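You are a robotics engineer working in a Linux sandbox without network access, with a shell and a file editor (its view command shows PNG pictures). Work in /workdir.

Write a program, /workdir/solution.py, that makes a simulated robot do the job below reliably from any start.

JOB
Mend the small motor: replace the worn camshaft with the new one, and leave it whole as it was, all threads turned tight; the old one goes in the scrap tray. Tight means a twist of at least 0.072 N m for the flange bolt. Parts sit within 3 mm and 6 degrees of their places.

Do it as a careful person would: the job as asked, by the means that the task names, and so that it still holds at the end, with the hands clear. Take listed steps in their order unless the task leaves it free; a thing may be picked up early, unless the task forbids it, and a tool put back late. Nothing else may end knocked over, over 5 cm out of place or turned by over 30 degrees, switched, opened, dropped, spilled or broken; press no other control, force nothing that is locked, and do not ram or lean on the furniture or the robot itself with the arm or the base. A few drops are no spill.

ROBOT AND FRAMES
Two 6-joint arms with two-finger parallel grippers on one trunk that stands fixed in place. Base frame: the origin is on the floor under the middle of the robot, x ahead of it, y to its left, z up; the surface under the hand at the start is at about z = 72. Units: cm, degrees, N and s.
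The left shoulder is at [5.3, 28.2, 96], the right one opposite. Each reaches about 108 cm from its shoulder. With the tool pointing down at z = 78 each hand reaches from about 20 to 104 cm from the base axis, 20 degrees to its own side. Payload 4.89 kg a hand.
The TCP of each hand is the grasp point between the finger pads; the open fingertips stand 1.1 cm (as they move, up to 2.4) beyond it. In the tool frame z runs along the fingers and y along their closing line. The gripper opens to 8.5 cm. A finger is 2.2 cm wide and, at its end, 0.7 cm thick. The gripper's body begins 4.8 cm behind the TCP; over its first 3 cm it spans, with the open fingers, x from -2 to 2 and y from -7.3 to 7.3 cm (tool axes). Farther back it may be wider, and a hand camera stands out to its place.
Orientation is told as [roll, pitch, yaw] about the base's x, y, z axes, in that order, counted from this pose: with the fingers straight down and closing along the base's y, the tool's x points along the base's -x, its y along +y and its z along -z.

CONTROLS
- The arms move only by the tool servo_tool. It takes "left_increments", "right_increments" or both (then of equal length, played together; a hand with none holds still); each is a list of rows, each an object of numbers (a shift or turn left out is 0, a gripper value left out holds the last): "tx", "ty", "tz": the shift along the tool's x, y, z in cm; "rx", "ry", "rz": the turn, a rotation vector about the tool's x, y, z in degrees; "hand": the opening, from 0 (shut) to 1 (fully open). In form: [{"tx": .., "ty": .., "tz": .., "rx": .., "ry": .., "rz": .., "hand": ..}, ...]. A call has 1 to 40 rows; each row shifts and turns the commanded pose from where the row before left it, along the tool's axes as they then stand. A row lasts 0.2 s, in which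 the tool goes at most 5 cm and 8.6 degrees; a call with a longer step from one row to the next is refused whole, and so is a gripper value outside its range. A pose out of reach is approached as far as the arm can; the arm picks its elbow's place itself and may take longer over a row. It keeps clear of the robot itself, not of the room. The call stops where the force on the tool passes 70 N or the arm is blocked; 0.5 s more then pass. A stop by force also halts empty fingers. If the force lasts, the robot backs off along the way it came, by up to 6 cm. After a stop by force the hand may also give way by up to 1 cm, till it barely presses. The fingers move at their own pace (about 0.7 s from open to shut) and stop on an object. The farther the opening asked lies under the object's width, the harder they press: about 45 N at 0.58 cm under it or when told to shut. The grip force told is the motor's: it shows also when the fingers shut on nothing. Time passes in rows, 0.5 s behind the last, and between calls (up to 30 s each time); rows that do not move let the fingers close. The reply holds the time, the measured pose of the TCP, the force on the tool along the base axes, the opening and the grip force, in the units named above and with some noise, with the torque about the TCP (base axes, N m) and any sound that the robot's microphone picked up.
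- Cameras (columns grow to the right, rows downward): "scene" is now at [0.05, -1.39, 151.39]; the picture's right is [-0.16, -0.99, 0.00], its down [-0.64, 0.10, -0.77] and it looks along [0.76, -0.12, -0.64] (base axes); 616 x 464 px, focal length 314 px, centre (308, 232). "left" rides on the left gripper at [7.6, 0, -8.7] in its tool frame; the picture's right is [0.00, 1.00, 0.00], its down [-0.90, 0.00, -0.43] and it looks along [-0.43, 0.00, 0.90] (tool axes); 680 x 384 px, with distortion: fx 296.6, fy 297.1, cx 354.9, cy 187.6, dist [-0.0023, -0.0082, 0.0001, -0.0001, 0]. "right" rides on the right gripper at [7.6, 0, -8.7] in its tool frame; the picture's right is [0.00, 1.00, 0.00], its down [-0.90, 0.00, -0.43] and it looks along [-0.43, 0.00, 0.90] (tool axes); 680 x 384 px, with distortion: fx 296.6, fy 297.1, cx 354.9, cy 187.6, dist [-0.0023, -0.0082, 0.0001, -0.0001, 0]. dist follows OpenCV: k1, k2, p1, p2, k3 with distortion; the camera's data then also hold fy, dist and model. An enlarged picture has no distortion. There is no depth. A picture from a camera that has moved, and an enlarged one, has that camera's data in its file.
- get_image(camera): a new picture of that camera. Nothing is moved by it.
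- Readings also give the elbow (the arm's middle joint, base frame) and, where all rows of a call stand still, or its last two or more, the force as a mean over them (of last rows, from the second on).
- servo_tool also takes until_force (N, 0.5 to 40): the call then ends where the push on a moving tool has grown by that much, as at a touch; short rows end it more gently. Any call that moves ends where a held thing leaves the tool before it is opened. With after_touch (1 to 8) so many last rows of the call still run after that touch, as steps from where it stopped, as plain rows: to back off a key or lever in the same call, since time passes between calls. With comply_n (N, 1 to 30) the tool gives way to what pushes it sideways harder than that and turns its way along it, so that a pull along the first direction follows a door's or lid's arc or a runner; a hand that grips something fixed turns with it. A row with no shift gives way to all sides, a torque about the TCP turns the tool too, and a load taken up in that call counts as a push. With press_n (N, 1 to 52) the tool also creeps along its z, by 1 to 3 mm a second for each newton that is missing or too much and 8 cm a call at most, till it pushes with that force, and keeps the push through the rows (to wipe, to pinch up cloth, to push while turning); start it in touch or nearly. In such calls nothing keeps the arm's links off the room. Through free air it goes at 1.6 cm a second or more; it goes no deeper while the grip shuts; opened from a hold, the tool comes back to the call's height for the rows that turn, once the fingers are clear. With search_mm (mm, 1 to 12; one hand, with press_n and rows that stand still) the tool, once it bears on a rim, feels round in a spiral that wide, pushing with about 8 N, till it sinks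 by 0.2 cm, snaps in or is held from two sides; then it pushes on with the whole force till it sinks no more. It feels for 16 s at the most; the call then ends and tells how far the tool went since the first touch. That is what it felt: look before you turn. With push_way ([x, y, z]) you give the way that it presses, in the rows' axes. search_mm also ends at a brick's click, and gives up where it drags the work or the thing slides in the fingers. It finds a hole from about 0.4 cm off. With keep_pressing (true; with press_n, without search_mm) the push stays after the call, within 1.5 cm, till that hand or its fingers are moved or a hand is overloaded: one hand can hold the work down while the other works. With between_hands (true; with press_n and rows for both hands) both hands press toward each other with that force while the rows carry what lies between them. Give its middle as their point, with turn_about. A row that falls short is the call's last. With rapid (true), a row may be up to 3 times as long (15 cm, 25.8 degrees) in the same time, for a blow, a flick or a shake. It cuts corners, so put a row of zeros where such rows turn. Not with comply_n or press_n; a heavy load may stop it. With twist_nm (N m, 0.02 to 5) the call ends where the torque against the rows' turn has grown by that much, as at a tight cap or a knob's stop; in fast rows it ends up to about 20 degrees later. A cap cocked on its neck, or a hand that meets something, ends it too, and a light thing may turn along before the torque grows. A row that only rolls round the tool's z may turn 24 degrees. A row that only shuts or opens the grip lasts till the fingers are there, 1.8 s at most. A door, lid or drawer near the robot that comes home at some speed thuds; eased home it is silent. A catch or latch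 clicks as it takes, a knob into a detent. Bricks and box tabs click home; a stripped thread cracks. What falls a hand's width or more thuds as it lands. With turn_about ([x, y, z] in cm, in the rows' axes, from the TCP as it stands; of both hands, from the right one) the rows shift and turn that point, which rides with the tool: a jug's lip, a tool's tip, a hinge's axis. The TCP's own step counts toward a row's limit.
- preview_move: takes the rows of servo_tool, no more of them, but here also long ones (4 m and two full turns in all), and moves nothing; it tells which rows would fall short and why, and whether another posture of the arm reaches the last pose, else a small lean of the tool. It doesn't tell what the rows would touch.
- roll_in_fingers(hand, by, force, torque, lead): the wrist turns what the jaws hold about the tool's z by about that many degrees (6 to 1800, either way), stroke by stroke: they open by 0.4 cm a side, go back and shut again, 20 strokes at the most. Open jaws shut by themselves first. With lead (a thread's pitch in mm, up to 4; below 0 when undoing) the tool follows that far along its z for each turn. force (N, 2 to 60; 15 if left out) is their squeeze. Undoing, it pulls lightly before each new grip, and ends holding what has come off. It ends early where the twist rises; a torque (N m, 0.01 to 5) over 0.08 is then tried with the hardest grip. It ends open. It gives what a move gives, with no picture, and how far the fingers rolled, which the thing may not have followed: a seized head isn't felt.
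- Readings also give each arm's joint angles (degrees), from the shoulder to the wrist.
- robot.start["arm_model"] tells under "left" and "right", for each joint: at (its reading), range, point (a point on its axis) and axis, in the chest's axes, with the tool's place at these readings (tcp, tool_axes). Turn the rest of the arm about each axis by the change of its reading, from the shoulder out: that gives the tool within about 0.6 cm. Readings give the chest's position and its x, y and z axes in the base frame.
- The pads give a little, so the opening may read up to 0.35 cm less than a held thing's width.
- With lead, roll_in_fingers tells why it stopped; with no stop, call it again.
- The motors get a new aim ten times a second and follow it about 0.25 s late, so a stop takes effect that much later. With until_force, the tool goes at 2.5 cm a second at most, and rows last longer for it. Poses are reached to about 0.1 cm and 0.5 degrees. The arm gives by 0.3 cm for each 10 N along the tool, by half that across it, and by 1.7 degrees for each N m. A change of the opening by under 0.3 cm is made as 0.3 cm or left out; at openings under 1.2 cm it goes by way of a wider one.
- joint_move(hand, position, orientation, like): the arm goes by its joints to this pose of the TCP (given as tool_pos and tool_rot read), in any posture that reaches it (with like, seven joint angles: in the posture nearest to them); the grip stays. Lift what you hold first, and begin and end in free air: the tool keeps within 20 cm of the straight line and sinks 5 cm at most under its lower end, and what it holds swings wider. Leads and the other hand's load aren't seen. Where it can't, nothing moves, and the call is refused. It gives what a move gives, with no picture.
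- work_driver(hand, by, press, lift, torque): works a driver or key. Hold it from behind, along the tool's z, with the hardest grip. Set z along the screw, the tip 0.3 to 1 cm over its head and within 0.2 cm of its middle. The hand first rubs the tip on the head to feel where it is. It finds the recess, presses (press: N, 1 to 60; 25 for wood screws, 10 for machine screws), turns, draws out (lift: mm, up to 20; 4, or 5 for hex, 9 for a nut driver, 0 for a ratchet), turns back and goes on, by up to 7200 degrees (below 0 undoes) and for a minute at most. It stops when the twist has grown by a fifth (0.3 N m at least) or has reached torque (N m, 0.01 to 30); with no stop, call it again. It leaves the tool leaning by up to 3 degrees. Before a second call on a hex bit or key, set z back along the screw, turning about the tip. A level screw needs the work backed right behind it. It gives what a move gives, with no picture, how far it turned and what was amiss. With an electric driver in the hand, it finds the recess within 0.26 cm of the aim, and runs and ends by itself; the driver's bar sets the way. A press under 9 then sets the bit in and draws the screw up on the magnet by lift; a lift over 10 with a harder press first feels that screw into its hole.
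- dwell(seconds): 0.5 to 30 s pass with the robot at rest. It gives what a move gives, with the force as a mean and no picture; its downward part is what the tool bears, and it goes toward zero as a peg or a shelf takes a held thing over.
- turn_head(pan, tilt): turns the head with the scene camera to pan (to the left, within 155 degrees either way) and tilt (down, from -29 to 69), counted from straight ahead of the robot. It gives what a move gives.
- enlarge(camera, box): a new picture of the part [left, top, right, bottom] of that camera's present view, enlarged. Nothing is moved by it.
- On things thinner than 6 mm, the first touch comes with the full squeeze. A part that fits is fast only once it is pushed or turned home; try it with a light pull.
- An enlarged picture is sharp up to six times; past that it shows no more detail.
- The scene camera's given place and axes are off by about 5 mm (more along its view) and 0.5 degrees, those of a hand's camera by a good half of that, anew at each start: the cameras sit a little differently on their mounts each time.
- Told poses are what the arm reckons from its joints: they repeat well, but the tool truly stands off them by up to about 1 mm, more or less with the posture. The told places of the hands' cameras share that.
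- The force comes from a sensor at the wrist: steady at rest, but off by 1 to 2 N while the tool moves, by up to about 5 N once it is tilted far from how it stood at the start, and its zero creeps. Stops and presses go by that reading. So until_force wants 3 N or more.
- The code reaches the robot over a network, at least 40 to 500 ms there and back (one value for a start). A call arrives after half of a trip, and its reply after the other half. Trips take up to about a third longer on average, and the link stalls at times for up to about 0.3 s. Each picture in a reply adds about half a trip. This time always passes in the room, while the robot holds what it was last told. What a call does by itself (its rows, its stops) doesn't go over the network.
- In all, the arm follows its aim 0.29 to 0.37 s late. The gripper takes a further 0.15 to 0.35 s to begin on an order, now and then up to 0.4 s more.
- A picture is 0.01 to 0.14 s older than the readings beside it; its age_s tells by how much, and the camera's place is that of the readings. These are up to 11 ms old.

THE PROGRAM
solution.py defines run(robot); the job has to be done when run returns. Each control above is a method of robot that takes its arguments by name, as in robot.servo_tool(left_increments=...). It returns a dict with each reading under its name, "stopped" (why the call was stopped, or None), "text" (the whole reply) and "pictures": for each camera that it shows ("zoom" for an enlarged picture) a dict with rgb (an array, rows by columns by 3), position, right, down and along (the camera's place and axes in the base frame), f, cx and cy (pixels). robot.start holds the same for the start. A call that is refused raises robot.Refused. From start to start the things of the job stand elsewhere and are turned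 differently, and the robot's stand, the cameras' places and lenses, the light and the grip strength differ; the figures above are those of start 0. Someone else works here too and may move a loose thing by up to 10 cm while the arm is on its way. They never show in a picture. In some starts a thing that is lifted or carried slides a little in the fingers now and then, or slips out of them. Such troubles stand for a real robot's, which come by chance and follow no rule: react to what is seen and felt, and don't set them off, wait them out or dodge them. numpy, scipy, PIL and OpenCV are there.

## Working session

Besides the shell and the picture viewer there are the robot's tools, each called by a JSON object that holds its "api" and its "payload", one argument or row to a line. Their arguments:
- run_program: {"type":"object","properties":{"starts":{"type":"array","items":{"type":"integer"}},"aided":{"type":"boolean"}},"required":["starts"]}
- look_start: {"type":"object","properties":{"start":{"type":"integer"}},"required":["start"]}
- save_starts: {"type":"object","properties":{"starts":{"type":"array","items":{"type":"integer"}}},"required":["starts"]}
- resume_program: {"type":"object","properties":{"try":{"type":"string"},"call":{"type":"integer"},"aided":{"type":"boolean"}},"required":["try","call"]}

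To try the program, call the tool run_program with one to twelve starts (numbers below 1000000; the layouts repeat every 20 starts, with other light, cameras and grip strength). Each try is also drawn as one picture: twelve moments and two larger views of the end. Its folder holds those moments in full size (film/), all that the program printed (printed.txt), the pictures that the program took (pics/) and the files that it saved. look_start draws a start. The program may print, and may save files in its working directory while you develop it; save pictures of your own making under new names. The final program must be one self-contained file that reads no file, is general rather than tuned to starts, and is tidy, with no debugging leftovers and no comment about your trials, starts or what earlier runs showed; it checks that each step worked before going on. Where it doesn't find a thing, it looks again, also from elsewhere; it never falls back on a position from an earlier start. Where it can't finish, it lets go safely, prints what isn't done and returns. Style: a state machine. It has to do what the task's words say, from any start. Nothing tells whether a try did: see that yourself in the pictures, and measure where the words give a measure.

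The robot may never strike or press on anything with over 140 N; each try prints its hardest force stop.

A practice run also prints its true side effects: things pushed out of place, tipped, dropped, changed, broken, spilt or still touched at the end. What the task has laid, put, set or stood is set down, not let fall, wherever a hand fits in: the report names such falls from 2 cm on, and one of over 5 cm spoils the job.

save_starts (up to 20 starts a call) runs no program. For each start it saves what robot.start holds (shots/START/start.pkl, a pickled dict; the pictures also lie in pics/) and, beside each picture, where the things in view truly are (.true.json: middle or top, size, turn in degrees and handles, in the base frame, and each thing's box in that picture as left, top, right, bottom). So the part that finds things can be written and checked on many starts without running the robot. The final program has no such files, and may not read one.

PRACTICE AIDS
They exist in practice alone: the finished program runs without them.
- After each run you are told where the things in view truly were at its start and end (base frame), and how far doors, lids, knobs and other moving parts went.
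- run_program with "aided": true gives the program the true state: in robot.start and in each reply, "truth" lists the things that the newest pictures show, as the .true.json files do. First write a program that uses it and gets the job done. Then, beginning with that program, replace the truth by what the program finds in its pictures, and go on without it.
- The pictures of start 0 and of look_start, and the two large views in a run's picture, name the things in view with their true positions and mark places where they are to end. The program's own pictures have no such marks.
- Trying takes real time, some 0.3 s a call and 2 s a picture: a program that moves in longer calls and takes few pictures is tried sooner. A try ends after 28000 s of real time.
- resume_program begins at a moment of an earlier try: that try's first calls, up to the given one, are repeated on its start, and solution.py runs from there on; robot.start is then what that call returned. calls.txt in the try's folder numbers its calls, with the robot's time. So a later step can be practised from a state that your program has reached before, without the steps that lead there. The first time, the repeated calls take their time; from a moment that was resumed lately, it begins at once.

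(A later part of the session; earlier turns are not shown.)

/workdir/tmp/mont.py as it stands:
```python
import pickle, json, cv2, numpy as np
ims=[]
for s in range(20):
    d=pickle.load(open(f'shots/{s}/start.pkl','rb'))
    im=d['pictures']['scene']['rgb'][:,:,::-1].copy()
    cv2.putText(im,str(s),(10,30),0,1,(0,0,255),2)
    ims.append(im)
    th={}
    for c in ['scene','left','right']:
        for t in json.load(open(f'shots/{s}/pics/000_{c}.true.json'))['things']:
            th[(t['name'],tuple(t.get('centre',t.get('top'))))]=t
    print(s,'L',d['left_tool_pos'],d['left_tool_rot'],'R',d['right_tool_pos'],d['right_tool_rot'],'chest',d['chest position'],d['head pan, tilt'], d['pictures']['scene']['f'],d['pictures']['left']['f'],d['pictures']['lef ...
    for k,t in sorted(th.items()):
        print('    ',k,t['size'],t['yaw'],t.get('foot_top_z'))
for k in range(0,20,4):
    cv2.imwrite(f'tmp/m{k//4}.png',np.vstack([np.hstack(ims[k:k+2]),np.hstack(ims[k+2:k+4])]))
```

```bash
cd /workdir && for s in 2; do awk '/== FIT_NEW/{p=1} p' runs/010_start$s/log.txt | grep -v 'look<\|move<travel\|send_home' | cut -c1-230 | head -64; done
```

```text
[660] == FIT_NEW
[669] LOCATE open case [75.32 5.91 87.64 -0.05] d [0.01 0.01 0.03 0.01] score 0.80  2.8s
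[675] SEARCH fit_new [74.99 4.59 84.47 -0.05] score 1.00
[688] LOCATE new camshaft [70.52 -17.55 80.31 9.66] d [3.02 0.75 0.48 8.66] score 0.46 err[0.02 -0.05 0.08 -0.34] tilt 0 3.8s
[694]    r move<take 10 [70.48 -17.52 87.31] [9.8 -0 0.1] F [-0.9 -0.7 1.6] T 0.01 gap 2.59  
[696]    r move<take 5 [70.59 -17.55 84.65] [9.9 0.1 -0.3] F [-0.5 -0.2 1.6] T 0.02 gap 2.59  
[697]    r move<settle 1 [70.45 -17.57 84.56] [9.4 -0 0.2] F [-0.4 -0.1 1.9] T 0.02 gap 2.59  
[698]    r move<settle 1 [70.58 -17.56 84.66] [9.9 0.1 -0.3] F [-0.8 -0.5 1.8] T 0.01 gap 2.59  
[699] SEARCH take [70.45 -17.55 80.31 9.66] score 0.42
[702]    r move<take 8 [70.48 -17.53 81.59] [9.4 -0 0.2] F [-0.7 -0.5 1.1] T 0.03 gap 2.59 {'until_force': 5} 
[704]    r move<take 7 [70.48 -17.55 81.13] [9.4 -0 0.2] F [-1.1 -0.5 1.9] T 0.01 gap 2.59 {'until_force': 3} 
[705]    r grip<take 1 [70.48 -17.55 81.14] [9.9 -0 0.2] F [-0.9 -0.2 1.8] T 0.02 gap 1.39  
[709]    r move<take 13 [70.5 -17.53 84.07] [9.9 -0 0.2] F [-0.7 -0.4 -0.4] T -0.01 gap 1.39 {'until_force': 15} 
[712]    r move<take 11 [70.47 -17.56 94.95] [9.9 -0 0.2] F [-0.7 -0.7 -0.2] T 0.0 gap 1.39  
[715]    r move<carry 13 [74.19 1.12 94.96] [75.7 0.1 -0.1] F [-0.5 -0.9 -0.1] T 0.01 gap 1.39  
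[717]    r move<carry 6 [74.12 1.08 89.36] [76.1 0 -0] F [-0.7 -0.1 1] T 0.03 gap 1.39  
[722]    r move<fit_in 23 [74.11 1.1 85.33] [76.2 0 0.5] F [0.8 0.2 1.7] T 0.02 gap 1.39 {'until_force': 5} stopped in row 23 (right hand): force
[723]    r grip<release 1 [74.1 1.02 85.34] [76.2 -0 0.4] F [-0.5 0 2] T 0.01 gap 2.57  
[726]    r move<fit_in 9 [74.03 1.07 92.94] [76.2 -0 0.4] F [0 -0.3 1.4] T -0.01 gap 2.59  
[736] LOCATE new camshaft [74.14 1.1 84.53 77.6] d [0.03 0.02 0.06 1.78] score 0.55 err[0.04 0 0.1 1.6] tilt 1 3.6s
[736] == FIT_COLLAR
[752] LOCATE collar [52.88 -3.64 72.52 1] d [0.24 -0.07 -0.08 0] score 0.95 err[-0.02 -0.04 -0.08 0] tilt 0 0.4s
[755]    r move<take 10 [52.88 -3.61 77.63] [22.9 -0.1 0.1] F [-0.6 -0.7 2.6] T 0.02 gap 3.6  
[757]    r move<take 6 [52.84 -3.69 73.46] [22.9 -0.1 0.1] F [-1.2 -0.6 2.2] T 0.03 gap 3.6  
[758]    r move<settle 1 [52.84 -3.69 73.48] [22.9 -0.1 0.1] F [-1.2 -0.7 2.4] T 0.03 gap 3.6  
[759]    r move<settle 1 [52.96 -3.55 73.59] [23.5 0.4 0.1] F [-0.2 -0.6 1.9] T 0.02 gap 3.6  
[760] SEARCH take [52.88 -3.6 72.52 23.04] score 0.96
[762]    r move<take 4 [52.82 -3.67 72.32] [22.9 -0 -0.4] F [0.1 -1.1 1.5] T 0.02 gap 3.6 {'until_force': 5} 
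[764]    r move<take 7 [52.87 -3.69 71.87] [22.9 -0.1 0.1] F [-0.4 -0.1 2] T 0.02 gap 3.6 {'until_force': 3} stopped in row 7 (right hand): force
[765]    r move<take 1 [52.87 -3.68 71.87] [22.9 -0.1 0.1] F [-0.3 -0.2 2.2] T 0.02 gap 3.6  
[766]    r grip<take 1 [52.9 -3.61 72] [23.5 -0.1 0.1] F [-0.9 0.2 4.1] T 0.0 gap 2.35  
[769]    r move<take 13 [52.94 -3.59 74.97] [23.4 -0.1 0.1] F [-0.5 -0.3 0.3] T -0.02 gap 2.35 {'until_force': 15} 
[773]    r move<take 15 [52.8 -3.68 92.77] [23.4 -0.2 0.1] F [-0.4 -0.5 1.3] T -0.01 gap 2.35  
[776]    r move<carry 14 [74.16 1.17 92.79] [76 0 0.1] F [-0.7 -0.4 2.1] T 0.02 gap 2.35  
[778]    r move<carry 6 [74.2 1.06 88.72] [76.5 0 0.1] F [-0.2 -0.7 1.8] T 0.02 gap 2.35  
[779]    r move<settle 1 [74.09 1.08 88.73] [76.5 0 0.1] F [-0.4 -0.5 1.6] T 0.02 gap 2.35  
[780]    r move<settle 1 [74.09 1.04 88.61] [76.5 -0.5 0.1] F [-0.3 0.1 1.6] T 0.02 gap 2.35  
[785]    r move<fit_in 22 [74.17 1.13 84.7] [76 0 -0.3] F [-1.9 -0.9 5.8] T 0.02 gap 2.35 {'until_force': 5} 
[787]    r grip<release 1 [74.17 1.13 84.7] [76 0 -0.3] F [-1.1 -0.7 2.1] T 0.01 gap 3.65  
[789]    r move<fit_in 9 [74.2 1.13 92.82] [76 0 -0.3] F [0 -0.9 1.2] T 0.0 gap 3.65  
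[799] LOCATE collar [74.18 1.13 87.42 75.86] d [0.04 0.03 1.99 -0] score 0.43 err[0.08 0.03 2.12 0] tilt 1 0.4s
[799] PRINT Trying to put the thrust collar back: the collar is not to be seen where it should be.
[802] == FIT_COLLAR
[812] LOCATE collar [74.15 1.11 87.42 75.86] d [0.02 0.01 1.99 0] score 0.43 err[0.05 0.01 2.12 0] tilt 1 0.4s
[825] LOCATE collar [51.37 -3.27 72.1 23.04] d [-1.51 0.37 -0.42 0] score 0.06  0.3s
[831] SEARCH guesses [72.7 -2.98 73.39 75.86] score 0.36
[831] SEARCH guesses [72.7 -2.98 73.39 75.86] score 0.36
[837] SEARCH guesses [61.66 2.78 73.39 75.86] score 0.38
[837] SEARCH guesses [61.66 2.78 73.39 75.86] score 0.38
[845] SEARCH guesses [71.74 -5.14 73.39 75.86] score 0.42
[854] LOCATE collar [70.63 -3.16 75.25 75.86] d [-1.11 1.97 1.86 -0] score 0.07 err[-3.47 -4.26 -10.05 0] tilt 1 0.3s
[854] SEARCH guesses [76.06 -3.82 73.39 75.86] score 0.40
[859] SEARCH guesses [82.06 -5.86 73.39 75.86] score 0.30
[859] SEARCH guesses [82.06 -5.86 73.39 75.86] score 0.30
[863] SEARCH guesses [72.34 17.9 73.39 75.86] score 0.52
[872] LOCATE collar [72.7 16.45 72.97 75.86] d [0.36 -1.45 -0.43 -0] score 0.33 err[-1.4 15.35 -12.33 0] tilt 1 0.4s
[872] SEARCH guesses [85.3 24.98 73.39 75.86] score 0.47
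[884] LOCATE collar [83.35 26 75.52 75.86] d [-1.95 1.02 2.13 0] score 0.18 err[9.05 24.7 -9.78 0] tilt 1 0.4s
[891] SEARCH guesses [68.38 10.58 73.39 75.86] score 0.26
[891] SEARCH guesses [68.38 10.58 73.39 75.86] score 0.26
[895] SEARCH guesses [87.82 -21.82 73.39 75.86] score 0.61
[907] LOCATE collar [87.9 -23.44 75.05 75.86] d [0.09 -1.62 1.66 0] score 0.12 err[13.6 -24.74 -10.25 0] tilt 1 0.4s
[907] SEARCH guesses [87.7 -24.94 73.39 75.86] score 0.38
[907] PRINT Trying to put the thrust collar back: the collar is not to be found.
```

```bash
cd /workdir && cat dev/dv.py && cat dev/mont.py && ls runs/010_start19/pics | head -5; ls runs/010_start19/pics | wc -l; grep -n "enlarge\|get_image" runs/010_start19/calls.txt | awk 'NR>30 && NR<50' | cut -c1-150
```

```text
import sys,glob,pickle,json,re,os,time
for f in sorted(glob.glob('/workdir/src/[a-c]_*.py')): exec(open(f).read())
def pic(f):
    p=json.load(open(f[:-4]+'.json')); p['rgb']=cv2.imread(f)[:,:,::-1].copy(); return p
def V(f,m=np.zeros(6)):
    v=View(pic(f),m); v.file=f; return v
SH={0:(0,0),14:(0,0),15:(-5,-5),19:(-10,-5),**{k:(-10,5) for k in (1,10,11,13,18)}}
def O(s): return np.r_[SH.get(s%20,(-5,0)),0,0.]
def M(s): return O(s)+[80.3,6,87.6,0]
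S8=(0,1,4,5,6,7,8,9,10,14,15,19)
def files(s,kind,run='008'): return sorted(glob.glob(f'/workdir/runs/{run}_start{s}/pics/*_{kind}.png'),key=lambda f:int(os.path.basename(f).split('_')[0]))
def draw(v,outs,sc=2,crop=None,text=''):
    im=np.clip(np.exp(v.log)-25,0,255).astype(np.uint8)[:,:,::-1]
    if crop:
        px=v.project(outs[0][:,:3]); c=(px.min(0)+px.max(0))/2; sc=crop/((px.max(0)-px.min(0)).max()*1.3+10); W=H=crop; off=np.array([crop/2,crop/2])-c*sc
    else: W,H=(v.size*sc).astype(int); off=np.ones(2)*(sc-1)/2
    im=cv2.warpAffine(im,np.array([[sc,0,off[0]],[0,sc,off[1]]],float),(int(W),int(H)),flags=cv2.INTER_CUBIC)
    for o,c in zip(outs,[(0,0,255),(255,0,0),(0,255,0),(255,0,255)]*9):
        for p in v.project(o[:,:3])*sc+off:
            if abs(p).max()<5000: cv2.circle(im,(int(p[0]*16),int(p[1]*16)),14,c,-1,cv2.LINE_AA,4)
    if text: cv2.putText(im,text,(2,12),0,0.42,(255,255,255),3); cv2.putText(im,text,(2,12),0,0.42,(160,0,0),1)
    return im
def mont(ims,cols,out='/workdir/tmp/m1.png'):
    h=max(i.shape[0] for i in ims); w=max(i.shape[1] for i in ims); Mm=np.zeros((-(-len(ims)//cols)*h,cols*w,3),np.uint8)
    for k,i in enumerate(ims): Mm[k//cols*h:k//cols*h+i.shape[0],k%cols*w:k%cols*w+i.shape[1]]=i
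    cv2.imwrite(out,Mm)
CAMT={'left':np.array([7.59,-0.015,-8.58]),'right':np.array([7.515,0.068,-8.755])}
CAMA=np.array([[0,1,0],[-0.9028,0,-0.4301],[-0.4301,0,0.9028]])
def tool(v,h):
    R=v.told_axes.T@CAMA; return R,v.told_eye-R@CAMT[h]
np.set_printoptions(precision=3,suppress=True,linewidth=200)
def top(v,c,half,n=480,grid=1,rel=None):
    res=2*half/n; t=(np.arange(n)-(n-1)/2)*res; X,Y=np.meshgrid(c[0]-t,c[1]-t,indexing='ij')
    uv=v.project(np.stack([X,Y,np.full_like(X,c[2])],-1)).astype(np.float32)
    im=cv2.remap(np.clip(np.exp(v.log)-25,0,255).astype(np.uint8),uv,None,cv2.INTER_CUBIC)[:,:,::-1].copy()
    for x in np.arange(-int(half/grid),int(half/grid)+1)*grid:
        i=int(round(-x/res+(n-1)/2)); cv2.putText(im,'%g'%x,(0,i+4),0,0.35,(0,255,0),1); cv2.putText(im,'%g'%x,(i-5,10),0,0.35,(0,255,0),1)
        for y in np.arange(-int(half/grid),int(half/grid)+1)*grid: cv2.circle(im,(int(round(-y/res+(n-1)/2)),i),1,(255,0,0),-1)
    return im
X8=pickle.load(open('/workdir/tmp/cal.pkl','rb'))
def nth(k,h):
    for s in S8:
        fs=sorted(glob.glob(f'/workdir/runs/008_start{s}/pics/*.png'))
        n=len(fs)-(2 if s in (5,6,8,10,15,19) else 0)
        if k+33<n: yield s,V(fs[k+33],X8[s,h][4:] if h else np.zeros(6))
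def ln(a,b,n): return path([a,b],np.linalg.norm(np.subtract(a,b))/(n+.5))
rnd=np.random.default_rng(0)
def rep(n,res):
    e=np.array([r[0] for r in res]); s=np.array([r[1] for r in res])
    print(f'{n:14s} n={len(s)} score {s.min():.2f}..{np.median(s):.2f}..{s.max():.2f} mean',e.mean(0).round(2),'max',abs(e).max(0).round(2),flush=True)
def J(p,a): return p+np.r_[rnd.uniform(-a,a,2),0,0]
def dims(name,items,f,d0,reaches=(.2,.1,.06),fr=.5):
    vs=[(v,np.array(p,float)+O(s)+np.r_[(X8[s,h][:4]-M(s))[:3],0]) for k,h,p in items for s,v in nth(k,h)]
    def lay(d):
        m=f(d); return [(v,placed(o,p),c) for v,p in vs for o,c in m]
    d=fit(lay,d0,np.ones(len(d0))*fr,reaches); print(name,d); return d
R='right';L='left'
import sys, cv2, numpy as np, os
# usage: mont.py out cols scale files...
out, cols, sc = sys.argv[1], int(sys.argv[2]), float(sys.argv[3])
ims=[]
for f in sys.argv[4:]:
    im=cv2.imread(f)
    if sc!=1: im=cv2.resize(im,None,fx=sc,fy=sc,interpolation=cv2.INTER_AREA if sc<1 else cv2.INTER_CUBIC)
    p=f.split('/')
    cv2.putText(im,(p[1] if len(p)>2 else '')+' '+p[-1][:-4],(3,12),0,0.4,(0,0,255),1)
    ims.append(im)
h=max(i.shape[0] for i in ims); w=max(i.shape[1] for i in ims)
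rows=(len(ims)+cols-1)//cols
M=np.zeros((rows*h,cols*w,3),np.uint8)
for k,i in enumerate(ims):
    M[k//cols*h:k//cols*h+i.shape[0],k%cols*w:k%cols*w+i.shape[1]]=i
cv2.imwrite(out,M)
000_left.json
000_left.png
000_right.json
000_right.png
000_scene.json
172
330:330 636.2 s enlarge
334:334 644.8 s enlarge
350:350 682.9 s get_image
353:353 687.2 s get_image
356:356 692.3 s get_image
359:359 698.1 s enlarge
363:363 705.5 s enlarge
366:366 710.7 s enlarge
372:372 721.6 s enlarge
387:387 755.1 s enlarge
390:390 760.2 s enlarge
394:394 771.4 s enlarge
397:397 776.5 s enlarge
403:403 784.5 s enlarge
419:419 819.1 s enlarge
422:422 824.2 s enlarge
426:426 831.8 s enlarge
429:429 836.9 s enlarge
433:433 844.7 s enlarge
```

```bash
cd /workdir && awk '/== FIT_NEW/{p=1} p' runs/010_start3/log.txt | grep -v 'look<\|move<travel\|send_home\|settle' | cut -c1-250 | head -78
```

```text
[790] == FIT_NEW
[802] LOCATE open case [75.27 6.01 87.57 -0] d [-0.01 -0 0 -0] score 0.83  2.5s
[809] SEARCH fit_new [74.97 4.75 84.4 -0] score 1.00
[824] LOCATE new camshaft [70.34 -17.42 80.47 10.08] d [2.54 -0.77 0.64 10.08] score 0.38 err[-0.16 0.08 0.24 0.08] tilt 0 3.8s
[832]    r move<take 10 [70.36 -17.44 87.28] [9.9 -0.1 -0.4] F [-0.6 0.6 0.3] T -0.02 gap 2.65  
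[834]    r move<take 5 [70.37 -17.43 84.8] [10 -0.1 0.1] F [-0.5 -0.2 -0.2] T -0.01 gap 2.65  
[835] SEARCH take [70.34 -17.52 80.47 10.08] score 0.44
[839]    r move<take 8 [70.37 -17.4 81.69] [10.5 0.4 0.2] F [-0.2 0.9 0.1] T -0.02 gap 2.65 {'until_force': 5} 
[841]    r move<take 6 [70.26 -17.42 81.35] [10 -0.1 0.1] F [0.2 0.4 0.1] T -0.02 gap 2.65 {'until_force': 3} 
[842]    r grip<take 1 [70.26 -17.43 81.36] [10 -0.1 0.1] F [0.5 0.1 0] T -0.03 gap 1.4  
[846]    r move<take 13 [70.39 -17.41 84.27] [10 -0.1 0.1] F [0.2 0.1 -1.4] T -0.04 gap 1.4 {'until_force': 15} 
[849]    r move<take 11 [70.33 -17.35 94.92] [10 -0.1 0.1] F [-0.8 0.5 -2.1] T -0.03 gap 1.4  
[853]    r move<carry 13 [74.1 1.18 94.81] [75.4 -0.2 0.1] F [-0.3 0.5 -2] T -0.03 gap 1.4  
[855]    r move<carry 6 [74.07 1.21 89.36] [75.4 -0.1 0.1] F [-0.4 0.5 -1.1] T -0.03 gap 1.4  
[861]    r move<fit_in 23 [74 1.13 86.5] [75.9 -0.1 0.1] F [0.1 -0.3 0.6] T -0.02 gap 1.4 {'until_force': 5} stopped in row 17 (right hand): force
[879]    r fit_in<fit_new 2 [73.92 0.88 86.42] [78.1 0.3 -0.1] F [-1.7 3.3 7.5] T -0.03 gap 1.4 {'press_n': 8, 'search_mm': 3} the right tool went since the first touch: [-0.13, -0.28, -0.07]
[881]    r fit_in<fit_new 8 [73.93 0.82 86.41] [77.6 0.4 -0.2] F [0.1 2.3 2.6] T -0.03 gap 1.4 {'press_n': 4} 
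[883]    r move<fit_in 9 [73.93 0.82 86.41] [77.2 0.1 -0.2] F [0.1 2.4 1.2] T -0.04 gap 1.4 {'until_force': 5} stopped in row 3 (right hand): force
[900]    r fit_in<fit_new 2 [74.03 0.65 86.33] [76.9 0.4 0] F [-1.6 3.8 7.5] T -0.06 gap 1.36 {'press_n': 8, 'search_mm': 3} the right tool went since the first touch: [0.14, -0.15, -0.08]
[903]    r fit_in<fit_new 8 [74.02 0.59 86.35] [77 0.2 -0] F [-1.1 3.6 2] T -0.02 gap 1.36 {'press_n': 4} 
[905]    r move<fit_in 8 [74 0.53 86.35] [76.9 0.5 -0.1] F [-1.1 2 -0.2] T -0.02 gap 1.36 {'until_force': 5} stopped in row 3 (right hand): force
[922]    r fit_in<fit_new 2 [74.34 0.83 86.29] [77.6 0.2 0.8] F [-6.2 3.2 5.6] T -0.01 gap 1.4 {'press_n': 8, 'search_mm': 3} the right tool went since the first touch: [0.4, 0.29, -0.07]
[925]    r fit_in<fit_new 8 [74.33 0.81 86.29] [77.2 0.1 0.7] F [-6.6 2.8 2.8] T -0.01 gap 1.4 {'press_n': 4} 
[926]    r move<fit_in 8 [74.35 0.79 86.29] [77.1 0.3 0.5] F [-3.2 2.2 1.5] T -0.01 gap 1.4 {'until_force': 5} stopped in row 3 (right hand): force
[944]    r fit_in<fit_new 2 [74.07 1.02 86.17] [76.1 -0.5 0] F [-4.1 -0.9 9.3] T 0.02 gap 1.4 {'press_n': 8, 'search_mm': 3} the right tool went since the first touch: [-0.31, 0.23, -0.12]
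[947]    r fit_in<fit_new 8 [74.08 1.03 86.17] [76.9 -0.4 -0] F [0.2 -1.1 2.2] T -0.01 gap 1.4 {'press_n': 4} 
[947] PRINT Trying to fit the new camshaft: the new camshaft does not go into its seat.
[952]    r move<free_hands 9 [74.13 1.12 94.67] [76.8 -0.3 0.1] F [-0.2 0.8 -1.9] T -0.03 gap 1.4  
[956]    r move<carry 15 [56.47 -13.93 94.69] [76.8 -0.3 0.1] F [-0.3 0.4 -1.4] T -0.03 gap 1.4  
[959]    r move<carry 10 [56.6 -13.79 81.11] [76.8 0.2 -0.4] F [0.4 0.7 -0.7] T -0.01 gap 1.4  
[962]    r move<set_down 27 [56.58 -13.8 80.08] [76.8 0.2 -0.3] F [-0.8 0.5 0.5] T -0.02 gap 1.4 {'until_force': 4} stopped in row 10 (right hand): force
[964]    r grip<release 1 [56.59 -13.8 80.08] [76.8 0.2 -0.4] F [-0.6 0.5 0.5] T -0.02 gap 2.6  
[966]    r move<set_down 7 [56.57 -13.81 84.56] [76.8 0.2 -0.4] F [-0.7 1.3 -0.5] T -0.03 gap 2.6  
[966] == FIT_NEW
[981] LOCATE open case [75.3 6 87.55 -0.02] d [0.03 -0.01 -0.02 -0.02] score 0.84  3.1s
[988] SEARCH fit_new [74.97 4.74 84.38 -0.02] score 1.00
[1003] LOCATE new camshaft [56.68 -13.52 78.33 91.64] d [0.18 0.33 0 91.64] score 0.51 err[-0.02 0.08 0 0.64] tilt 0 3.1s
[1009]    r move<take 7 [56.66 -13.49 85.81] [91.3 0.1 0.1] F [-0.5 0.5 0.3] T -0.02 gap 2.65  
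[1011]    r move<take 5 [56.65 -13.49 82.69] [91.8 0.1 0.1] F [-0.8 0.7 0.2] T -0.02 gap 2.65  
[1015] SEARCH take [56.71 -13.52 78.33 91.64] score 0.37
[1019]    r move<take 8 [56.64 -13.48 79.71] [91.3 0.2 -0.2] F [0 0.6 0] T 0.0 gap 2.65 {'until_force': 5} 
[1022]    r move<take 8 [56.72 -13.46 79.16] [91.8 0.1 0.3] F [0.1 0.2 -0.1] T -0.01 gap 2.65 {'until_force': 3} 
[1023]    r grip<take 1 [56.72 -13.47 79.17] [91.8 -0.4 0.2] F [0.3 -0.3 0] T -0.02 gap 1.4  
[1027]    r move<take 13 [56.71 -13.69 82.1] [91.8 -0.4 0.2] F [-0.2 0.4 -1.1] T -0.03 gap 1.4 {'until_force': 15} 
[1030]    r move<take 12 [56.66 -13.53 94.8] [91.8 -0.4 0.2] F [-0.7 0.5 -2.7] T -0.02 gap 1.4  
[1035]    r move<carry 15 [74.06 1.19 94.85] [76.2 0.1 0.1] F [-0.6 0.7 -1.4] T -0.03 gap 1.4  
[1037]    r move<carry 6 [74.13 1.11 89.2] [76.2 -0.4 -0] F [-0.3 0.6 -0.7] T -0.02 gap 1.4  
[1045]    r move<fit_in 23 [74.07 1.19 85.26] [76.2 -0.6 0] F [-0.3 0.1 0.8] T -0.01 gap 1.4 {'until_force': 5} stopped in row 23 (right hand): force
[1046]    r grip<release 1 [74.07 1.19 85.26] [76.2 -0.6 -0.1] F [-0.4 0.1 0.5] T -0.01 gap 2.6  
[1049]    r move<fit_in 9 [74.03 1.2 92.87] [76.2 -0.6 0.4] F [-0.4 0.5 -0.7] T -0.03 gap 2.6  
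[1062] LOCATE new camshaft [74.08 1.18 84.45 76.06] d [-0.01 0 0.07 -0.03] score 0.47 err[-0.02 0.08 0.02 0.06] tilt 0 4.2s
[1062] == FIT_COLLAR
[1081] LOCATE collar [52.58 -1.81 72.55 -0] d [0.08 0.04 -0.05 -0] score 0.93 err[-0.02 -0.01 -0.05 0] tilt 0 0.4s
[1085]    r move<take 11 [52.58 -1.79 77.63] [19 -0 0.1] F [-0.9 0.3 -0.4] T -0.01 gap 3.61  
[1088]    r move<take 6 [52.58 -1.8 73.56] [19 -0 0.1] F [0.2 0.3 -0.6] T 0.0 gap 3.61  
[1089] SEARCH take [52.51 -2.02 72.55 18.96] score 0.02
[1089] PRINT Trying to put the thrust collar back: the collar is no longer where it was.
[1092] == FIT_COLLAR
[1103] LOCATE collar [51.36 -3.2 71.92 18.96] d [-1.22 -1.4 -0.63 0] score 0.05 err[-2.84 4.1 -0.68 0] tilt 0 0.3s
[1119] LOCATE collar [74.11 1.18 87.38 75.89] d [0.05 0.01 2.11 0] score 0.46 err[19.91 8.48 14.78 0] tilt 0 0.4s
[1121]    r move<take 1 [74.17 1.19 92.9] [76.1 0.1 -0.1] F [-0.1 0.3 0.2] T -0.01 gap 3.61  
[1123]    r move<take 6 [74.08 1.24 88.47] [76.2 -0 0.4] F [-0.6 -0.1 0.2] T -0.01 gap 3.61  
[1126] SEARCH take [74.08 1.29 87.38 76.18] score 0.46
[1128]    r move<take 4 [74.1 1.21 87.19] [76.2 0.1 -0] F [-0.5 0.5 -0.9] T 0.0 gap 3.61 {'until_force': 5} 
[1131]    r move<take 7 [74.1 1.18 86.66] [76.2 -0.4 -0.1] F [-0.2 0.1 0.9] T -0.01 gap 3.61 {'until_force': 3} 
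[1133]    r grip<take 1 [74.1 1.19 86.66] [76.2 -0.4 -0.1] F [0.1 0.1 1] T -0.01 gap 1.4  
[1133] PRINT Trying to put the thrust collar back: the fingers have missed the collar.
[1137]    r grip<free_hands 1 [74.1 1.19 86.66] [76.2 -0.4 -0.1] F [0.1 0.1 0.9] T -0.01 gap 2.39  
[1137] == FIT_COLLAR
[1151] LOCATE collar [74.05 1.17 87.51 76.18] d [-0.06 -0.02 0.13 0] score 0.45 err[19.85 8.47 14.91 0] tilt 0 0.4s
[1166] LOCATE collar [51.36 -3.22 71.98 18.96] d [-1.23 -1.42 -0.57 -0] score 0.05 err[-2.84 4.08 -0.62 0] tilt 0 0.4s
[1175] SEARCH guesses [72.67 -2.78 73.3 76.18] score 0.38
[1175] SEARCH guesses [72.67 -2.78 73.3 76.18] score 0.38
[1181] SEARCH guesses [61.51 2.98 73.3 76.18] score 0.38
[1181] SEARCH guesses [61.51 2.98 73.3 76.18] score 0.38
[1191] SEARCH guesses [76.63 -4.94 73.3 76.18] score 0.45
[1202] LOCATE collar [76.56 -2.82 72.27 76.18] d [-0.07 2.11 -1.03 -0] score 0.13 err[22.36 4.48 -0.33 0] tilt 0 0.4s
[1202] SEARCH guesses [76.39 -6.5 73.3 76.18] score 0.36
```

```bash
cd /workdir && awk '/== FIT_COLLAR/{p=1} /== TIGHTEN/{p=0} p' runs/010_start0/log.txt | grep -v 'look<\|move<travel\|send_home\|settle' | cut -c1-200 | head -70; grep -n " 85[0-9]\.[0-9] s\| 84[0-9]\.[0-9] s" runs/010_start3/calls.txt
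```

```text
[837] == FIT_COLLAR
[856] LOCATE collar [57.83 -2.13 72.54 -1] d [-0.08 -0.05 -0.06 -0] score 0.93 err[0.03 -0.03 -0.06 0] tilt 0 0.4s
[860]    r move<take 11 [57.88 -2.1 77.58] [19.7 -0.1 0.1] F [-0.8 0 0.4] T 0.02 gap 3.61  
[862]    r move<take 6 [57.84 -2.15 73.54] [19.7 -0.1 0.1] F [-0.1 -0.7 0.7] T 0.04 gap 3.61  
[863] SEARCH take [57.83 -2.09 72.54 19.76] score 0.95
[866]    r move<take 4 [57.88 -2.11 72.35] [19.7 0.4 0.1] F [-0.8 -0.1 0] T 0.03 gap 3.61 {'until_force': 5} 
[868]    r move<take 7 [57.77 -2.16 71.87] [19.7 -0.1 0.1] F [0.9 -0.2 1] T 0.05 gap 3.61 {'until_force': 3} stopped in row 7 (right hand): force
[869]    r move<take 1 [57.9 -2.14 71.9] [19.7 -0.1 -0.4] F [0.7 -0.3 1] T 0.03 gap 3.61  
[871]    r grip<take 1 [57.87 -2.09 71.99] [19.7 0 -0.4] F [-0.2 1 3.1] T 0.03 gap 2.35  
[875]    r move<take 13 [57.88 -2.14 74.91] [19.7 -0.1 -0.4] F [-0.3 -0.2 -0.3] T 0.01 gap 2.35 {'until_force': 15} 
[879]    r move<take 15 [57.82 -2.07 92.78] [19.7 0 -0.1] F [0 -0.1 -0.1] T 0.02 gap 2.35  
[883]    r move<carry 14 [79.15 1.14 92.81] [75.8 0.1 -0.5] F [-0.4 0.6 -0.7] T 0.02 gap 2.35  
[885]    r move<carry 6 [79.08 1.17 88.67] [75.7 0.1 -0.5] F [0.2 0.4 0.4] T 0.04 gap 2.35  
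[890]    r move<fit_in 22 [79.08 1.16 84.69] [75.7 -0 -0.5] F [-0.6 0.2 1.2] T 0.03 gap 2.35 {'until_force': 5} stopped in row 22 (right hand): force
[892]    r grip<release 1 [79.07 1.16 84.69] [75.7 0 -0] F [0 -0.5 1.1] T 0.03 gap 3.64  
[895]    r move<fit_in 9 [79.01 1.13 93] [75.7 0 -0] F [0 -0.1 0.4] T 0.01 gap 3.64  
[907] LOCATE collar [79.07 1.15 85.15 75.79] d [-0.02 0.01 -0.25 -0] score 0.54 err[-0.03 0.05 -0.15 0] tilt 1 0.4s
[907] PRINT Trying to put the thrust collar back: the collar is not home in its seat.
[910] == FIT_COLLAR
[922] LOCATE collar [79.05 1.15 85.18 75.79] d [-0.02 -0 0.03 -0] score 0.55 err[-0.05 0.05 -0.12 0] tilt 1 0.3s
[924]    r move<take 1 [79.1 1.06 92.96] [75.7 0.1 0.1] F [0.6 0.4 1] T 0.02 gap 3.64  
[926]    r move<take 7 [79.06 1.18 86.15] [75.7 0.1 0.1] F [0.1 -0.3 0.8] T 0.03 gap 3.64  
[928] SEARCH take [79.08 1.15 85.18 75.45] score 0.65
[930]    r move<take 3 [79.09 1.21 84.99] [75.2 0.1 0.1] F [-0.2 -0.4 0.3] T 0.05 gap 3.64 {'until_force': 5} 
[932]    r move<take 7 [79.06 1.09 84.52] [75.7 -0.4 0] F [0.1 -0.5 0.2] T 0.04 gap 3.64 {'until_force': 3} 
[934]    r grip<take 1 [79.06 1.1 84.53] [75.2 -0.4 0] F [0.5 -0.2 0.5] T 0.03 gap 2.35  
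[938]    r move<take 13 [79.01 1.09 87.47] [75.2 -0.4 0] F [0 -0.7 0] T 0.0 gap 2.35 {'until_force': 15} 
[940]    r move<take 7 [79.02 1.1 92.79] [75.2 -0.4 0] F [0.2 0.2 -0.6] T -0.01 gap 2.35  
[941]    r move<carry 1 [79.03 1.1 92.77] [75.7 -0.4 0] F [0.5 0.3 -0.3] T 0.01 gap 2.35  
[943]    r move<carry 6 [79.13 1.23 88.61] [75.7 -0.4 -0.4] F [-0.2 -0.8 0.3] T 0.03 gap 2.35  
[951]    r move<fit_in 22 [79.11 1.14 84.52] [75.7 -0.5 0.1] F [-0.2 0 1.2] T 0.04 gap 2.35 {'until_force': 5} stopped in row 22 (right hand): force
[953]    r grip<release 1 [79.11 1.14 84.53] [75.7 -0.5 0.1] F [0.1 -0.2 1] T 0.05 gap 3.64  
[956]    r move<fit_in 9 [79.14 1.09 93] [75.7 -0.4 0.1] F [-0.3 -0.1 -0.2] T 0.02 gap 3.64  
[968] LOCATE collar [79.08 1.18 85.28 75.79] d [-0.02 0.04 -0.13 -0] score 0.53 err[-0.02 -0.02 -0.02 0] tilt 1 0.4s
[968] == FIT_COVER
[986] LOCATE open case [80.29 6 87.53 -0.13] d [-0 0.06 -0.05 -0.02] score 0.82  2.5s
[1002] LOCATE cover [81.22 28.03 76.29 -1.21] d [0.07 0.02 -0.01 -0.21] score 0.72 err[-0 0.03 -0.01 -0.21] tilt 0 1.6s
[1007]    l move<take 8 [81.23 28.08 84.79] [11 -0.1 0.1] F [-0.1 -0.5 0.3] T 0.0 gap 5.71  
[1009]    l move<take 6 [81.22 28 79.7] [11.1 -0.1 0.1] F [-0.3 -0.4 0.8] T 0.01 gap 5.71  
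[1010] SEARCH take [81.22 28.03 76.29 -1.21] score 0.63
[1013]    l move<take 8 [81.27 27.98 76.91] [10.6 -0.1 0.1] F [-0.3 -0.7 0.3] T 0.02 gap 5.71 {'until_force': 5} 
[1016]    l move<take 7 [81.14 28.06 76.44] [10.6 -0.1 0.1] F [-0.3 0.1 0.7] T 0.01 gap 5.71 {'until_force': 3} 
[1018]    l grip<take 1 [81.13 28.04 76.43] [10.6 0 -0] F [-0.4 0.5 0.8] T -0.1 gap 4.73  
[1022]    l move<take 13 [81.33 28.07 79.42] [10.6 0.1 0.1] F [-0.3 -0.7 -6.2] T 0.0 gap 4.73 {'until_force': 15} 
[1026]    l move<take 15 [81.19 28 96.87] [10.6 0.2 -0.4] F [-0.4 0.2 -6.1] T -0.01 gap 4.73  
[1030]    l move<carry 15 [80.24 6.03 96.89] [11.6 -0 0.2] F [-0.1 -0.1 -6.6] T -0.01 gap 4.73  
[1031]    l move<carry 1 [80.27 6 95.66] [11.7 -0 0.2] F [-0.3 -0.2 -5.5] T 0.01 gap 4.73  
[1039]    l move<fit_in 43 [80.29 6 88.49] [11.7 0.1 0.2] F [-0.4 0.1 -8.2] T 0.0 gap 4.73 {'until_force': 5} stopped in row 37 (left hand): force
[1044]    l fit_in<fit_cover 2 [80.24 6.01 87.72] [11.8 -0.1 -0.4] F [1.9 -0.8 -5.4] T -0.08 gap 4.73 {'press_n': 8, 'search_mm': 3} the left tool went since the first touch: [-0.1, 0.01, -0.01] | sto
[1047]    l fit_in<fit_cover 8 [80.23 6 87.73] [11.8 -0.1 -0.2] F [-0.5 -0.5 -2.2] T 0.02 gap 4.73 {'press_n': 4} 
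[1048]    l move<fit_in 3 [80.24 5.99 87.73] [11.7 -0.2 -0.2] F [0.1 -0.8 -4.5] T -0.01 gap 4.73 {'until_force': 5} stopped in row 3 (left hand): force
[1050]    l grip<release 1 [80.24 5.99 87.75] [11.7 -0.1 -0.2] F [-0.4 -0.6 0] T 0.01 gap 5.77  
[1052]    l move<fit_in 7 [80.15 5.96 92.95] [11.7 -0.1 -0.2] F [-0.2 0.1 -0.2] T 0.01 gap 5.77  
[1063] LOCATE cover [80.27 5.98 87.59 -0.67] d [-0.02 -0.02 0.06 -0.54] score 0.64 err[0.07 -0.02 -0.01 -0.67] tilt 0 1.9s
357:357 840.8 s servo_tool
358:358 842.5 s servo_tool
359:359 846.2 s servo_tool
360:360 849.4 s servo_tool
361:361 853.0 s servo_tool
362:362 855.3 s servo_tool
363:363 856.5 s servo_tool
```

```bash
cd /workdir && for s in 0 1 15; do echo "--- $s"; awk '/== TIGHTEN/{p=1} p' runs/010_start$s/log.txt | grep  'is_tight\|stopped\|PRINT' | sed 's/(left hand).*//; s/<tighten_bolt//' | cut -c1-150 ; done
```

```text
--- 0
[1198]    l spin<stroke 76 [87.98 1.83 87.88] [40.8 -1 -3.1] F [0.8 -0.3 0.8] T -0.1 gap 1.2 {'twist_nm': 0.08} stopped in row 25 
[1200]    l is_tight 5 [87.98 1.83 87.88] [39.5 -1 -3] F [1.5 -0.9 0.2] T 0.12 gap 1.2  
[1202]    l is_tight 5 [87.98 1.83 87.88] [37.5 -1 -2.9] F [2.1 -0.9 0] T 0.08 gap 1.2  
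[1204]    l is_tight 5 [87.98 1.83 87.88] [35.3 -1 -3.2] F [1.2 -1.2 0.2] T 0.12 gap 1.23  
[1206]    l is_tight 5 [87.98 1.83 87.88] [33.4 -1 -3] F [1.3 -1.4 0.1] T 0.11 gap 1.23  
[1208]    l is_tight 5 [87.98 1.82 87.88] [31.6 -1 -3] F [1.6 -0.8 0.7] T 0.17 gap 1.23  
[1337]    l spin<stroke 75 [72.76 12.69 87.93] [-161.3 0 0.2] F [-0.7 0 0.4] T -0.09 gap 1.2 {'twist_nm': 0.08} stopped in row 35 
[1340]    l is_tight 5 [72.76 12.69 87.93] [-162.6 0 0.2] F [-1.4 0 3.6] T 0.06 gap 1.2  
[1342]    l is_tight 5 [72.76 12.69 87.92] [-164.6 -0.1 0.2] F [-0.3 -0.6 3.9] T 0.11 gap 1.2  
[1344]    l is_tight 5 [72.76 12.69 87.92] [-166.5 0.1 0.2] F [0.3 -0.1 3.3] T 0.2 gap 1.2  
[1484]    l spin<stroke 73 [76.46 -4.03 87.96] [-167.9 0.2 -0.2] F [-1.2 0.5 -0.4] T -0.11 gap 1.2 {'twist_nm': 0.08} stopped in row 33 
[1487]    l is_tight 5 [76.46 -4.03 87.96] [-169.7 0.1 -0.2] F [-0.3 0 3] T 0.03 gap 1.2  
[1489]    l is_tight 5 [76.46 -4.03 87.96] [-171.7 0.1 -0.2] F [0.3 -0.4 2.9] T 0.13 gap 1.2  
[1491]    l is_tight 5 [76.46 -4.03 87.96] [-173.5 0.1 -0.2] F [-0.5 -0.8 2.3] T 0.09 gap 1.2  
[1493]    l is_tight 5 [76.46 -4.03 87.96] [-175.3 0.2 -0.2] F [0.5 -0.8 2.4] T 0.11 gap 1.2  
[1495]    l is_tight 5 [76.46 -4.03 87.96] [-177.2 0.2 -0.3] F [0.1 -0.1 3.5] T 0.21 gap 1.2  
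[1651]    l spin<stroke 75 [86.12 14.1 87.81] [-104.9 0.2 0.3] F [-0.9 0.5 -0.3] T -0.11 gap 1.2 {'twist_nm': 0.08} stopped in row 23 
[1653]    l is_tight 5 [86.12 14.1 87.81] [-106.6 0.2 0.2] F [-0.4 0.4 0.6] T 0.09 gap 1.2  
[1655]    l is_tight 5 [86.12 14.1 87.81] [-108.6 0.2 0.2] F [-0.5 -0.1 0.6] T 0.11 gap 1.2  
[1657]    l is_tight 5 [86.12 14.11 87.81] [-110.5 0.2 0.2] F [-0.2 0 -0.3] T 0.1 gap 1.2  
[1659]    l is_tight 5 [86.12 14.11 87.81] [-112.3 0.2 0.1] F [0.7 -0.1 -0.3] T 0.14 gap 1.2  
[1661]    l is_tight 5 [86.13 14.11 87.81] [-114.2 0.2 0.1] F [-0.4 0.2 -0.2] T 0.16 gap 1.2  
[1663]    l is_tight 5 [86.14 14.11 87.81] [-116.2 0.1 0] F [0.5 0 0.4] T 0.16 gap 1.23  
[1665]    l is_tight 5 [86.15 14.11 87.81] [-118.5 0.1 0] F [0.6 -0.2 0.1] T 0.2 gap 1.23  
[1687] PRINT The motor is mended.
--- 1
[962]    l spin<stroke 72 [77.95 6.68 88.01] [-108.2 -0.4 0] F [0 0 0.6] T -0.13 gap 1.2 {'twist_nm': 0.08} stopped in row 19 
[964]    l is_tight 5 [77.95 6.69 88.01] [-109.9 -0.3 0.1] F [-0.6 0 0.5] T 0.08 gap 1.2  
[965]    l is_tight 5 [77.95 6.69 88.01] [-111.8 -0.3 0.1] F [-0.5 0.2 0.6] T 0.09 gap 1.2  
[967]    l is_tight 5 [77.94 6.69 88.01] [-113.7 -0.3 0.1] F [-0.3 -0.2 1.8] T 0.1 gap 1.2  
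[968]    l is_tight 5 [77.93 6.69 88.01] [-115.6 -0.3 0.1] F [-0.5 0.1 1.8] T 0.16 gap 1.2  
[1093]    l spin<stroke 76 [62.78 17.65 88.05] [69.2 0.2 -0.1] F [-1.1 0.5 1.3] T -0.1 gap 1.2 {'twist_nm': 0.08} stopped in row 20 
[1094]    l is_tight 5 [62.78 17.65 88.05] [67.8 0.2 -0.1] F [-1.4 -0.1 1.3] T 0.04 gap 1.2  
[1096]    l is_tight 5 [62.78 17.65 88.05] [65.8 0.2 -0.1] F [0.2 -0.7 0.8] T 0.1 gap 1.2  
[1098]    l is_tight 5 [62.78 17.65 88.05] [63.7 0.2 -0.1] F [-0.8 -0.3 1.1] T 0.13 gap 1.2  
[1100]    l is_tight 5 [62.78 17.65 88.05] [61.9 0.2 -0.1] F [0.9 -0.7 0.8] T 0.1 gap 1.2  
[1101]    l is_tight 5 [62.8 17.65 88.05] [59.8 0.3 -0.2] F [-0.3 -0.2 1.2] T 0.17 gap 1.2  
[1230]    l spin<stroke 75 [66.52 0.88 87.97] [59.4 -0.1 0.1] F [1 -0.8 1.1] T -0.11 gap 1.2 {'twist_nm': 0.08} stopped in row 19 
[1232]    l is_tight 5 [66.52 0.88 87.97] [57.6 -0.1 0.1] F [0.2 -1.3 0.6] T 0.05 gap 1.2  
[1234]    l is_tight 5 [66.52 0.88 87.97] [55.7 -0.1 0.1] F [0 0.1 0.5] T 0.07 gap 1.2  
[1236]    l is_tight 5 [66.52 0.88 87.97] [53.8 -0.1 0.1] F [-0.9 -0.4 0.8] T 0.13 gap 1.2  
[1237]    l is_tight 5 [66.52 0.88 87.97] [51.8 -0.1 0.1] F [0.3 -0.3 0.8] T 0.14 gap 1.2  
[1363]    l spin<stroke 75 [76.14 19.06 88.03] [5.3 -0.1 -0] F [0.6 -1.3 0.5] T -0.09 gap 1.2 {'twist_nm': 0.08} stopped in row 36 
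[1365]    l is_tight 5 [76.14 19.06 88.03] [3.9 -0.1 -0] F [0.3 -1.2 1.5] T 0.06 gap 1.2  
[1366]    l is_tight 5 [76.14 19.06 88.03] [1.9 -0.1 -0] F [-0.2 -1.4 1.5] T 0.06 gap 1.2  
[1368]    l is_tight 5 [76.14 19.05 88.03] [0.1 -0.1 -0] F [0 -0.3 1.1] T 0.1 gap 1.2  
[1370]    l is_tight 5 [76.15 19.05 88.03] [-2 -0.1 0] F [-0.7 -0.8 1.8] T 0.11 gap 1.2  
[1371]    l is_tight 5 [76.15 19.05 88.03] [-4 -0.1 0] F [0.7 -1.9 0.8] T 0.18 gap 1.2  
[1389] PRINT The motor is mended.
--- 15
[1014]    l spin<stroke 71 [83 -3.21 88.09] [-140.7 0.2 -0.5] F [-0.8 0.6 -1.9] T -0.11 gap 1.2 {'twist_nm': 0.08} stopped in row 25 
[1016]    l is_tight 5 [83 -3.21 88.09] [-142.3 0.2 -0.5] F [-0.3 -0.1 -1.6] T 0.07 gap 1.2  
[1018]    l is_tight 5 [83 -3.21 88.09] [-144.2 0.2 -0.5] F [0.1 0.9 -1.1] T 0.11 gap 1.2  
[1020]    l is_tight 5 [83 -3.21 88.09] [-146.1 0.2 -0.5] F [0.9 1.6 -2.2] T 0.15 gap 1.2  
[1156]    l spin<stroke 76 [67.8 7.67 87.9] [-45.6 0 -0] F [-1 1.1 -1.9] T -0.15 gap 1.2 {'twist_nm': 0.08} stopped in row 7 
[1158]    l is_tight 5 [67.8 7.67 87.9] [-46.8 0 -0] F [-0.7 0.7 -0.9] T 0.08 gap 1.2  
[1161]    l is_tight 5 [67.8 7.67 87.9] [-48.9 0 -0] F [0.2 1.1 1.2] T 0.07 gap 1.2  
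[1163]    l is_tight 5 [67.8 7.67 87.9] [-50.7 0 -0] F [-0.7 1 2.2] T 0.12 gap 1.2  
[1164]    l is_tight 5 [67.8 7.67 87.9] [-53 0 -0] F [1.3 -0.1 1] T 0.16 gap 1.2  
[1296]    l spin<stroke 75 [71.52 -9.07 88.05] [92 0 -0.2] F [0.9 0.1 -1.1] T -0.11 gap 1.2 {'twist_nm': 0.08} stopped in row 9 
[1298]    l is_tight 5 [71.52 -9.07 88.05] [90.7 0 -0.2] F [1 0.5 -1.4] T 0.09 gap 1.2  
[1300]    l is_tight 5 [71.52 -9.07 88.05] [88.8 -0 -0.2] F [-0.4 0.8 -0.6] T 0.1 gap 1.2  
[1302]    l is_tight 5 [71.52 -9.07 88.05] [86.7 -0 -0.2] F [0.1 0.6 -1.8] T 0.13 gap 1.2  
[1303]    l is_tight 5 [71.52 -9.07 88.05] [84.9 -0 -0.2] F [-0.5 0 -0.7] T 0.11 gap 1.2  
[1305]    l is_tight 5 [71.52 -9.07 88.05] [82.9 -0 -0.2] F [-0.1 0.8 -1] T 0.16 gap 1.2  
[1446]    l spin<stroke 76 [81.06 9.04 87.97] [-9.5 0.1 0.1] F [-0.4 0.9 -1.6] T -0.11 gap 1.2 {'twist_nm': 0.08} stopped in row 39 
[1448]    l is_tight 5 [81.06 9.05 87.97] [-10.8 0.1 0.1] F [0.4 0.8 -1.6] T 0.07 gap 1.2  
[1449]    l is_tight 5 [81.06 9.06 87.97] [-12.9 0.1 0.1] F [1.2 -0.4 -1.5] T 0.1 gap 1.2  
[1451]    l is_tight 5 [81.07 9.06 87.97] [-14.7 0.1 0.1] F [0.5 0.4 -2.2] T 0.11 gap 1.2  
[1453]    l is_tight 5 [81.07 9.06 87.97] [-16.8 0.1 0.1] F [0 -0.3 -1.9] T 0.17 gap 1.2  
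[1472] PRINT The motor is mended.
```

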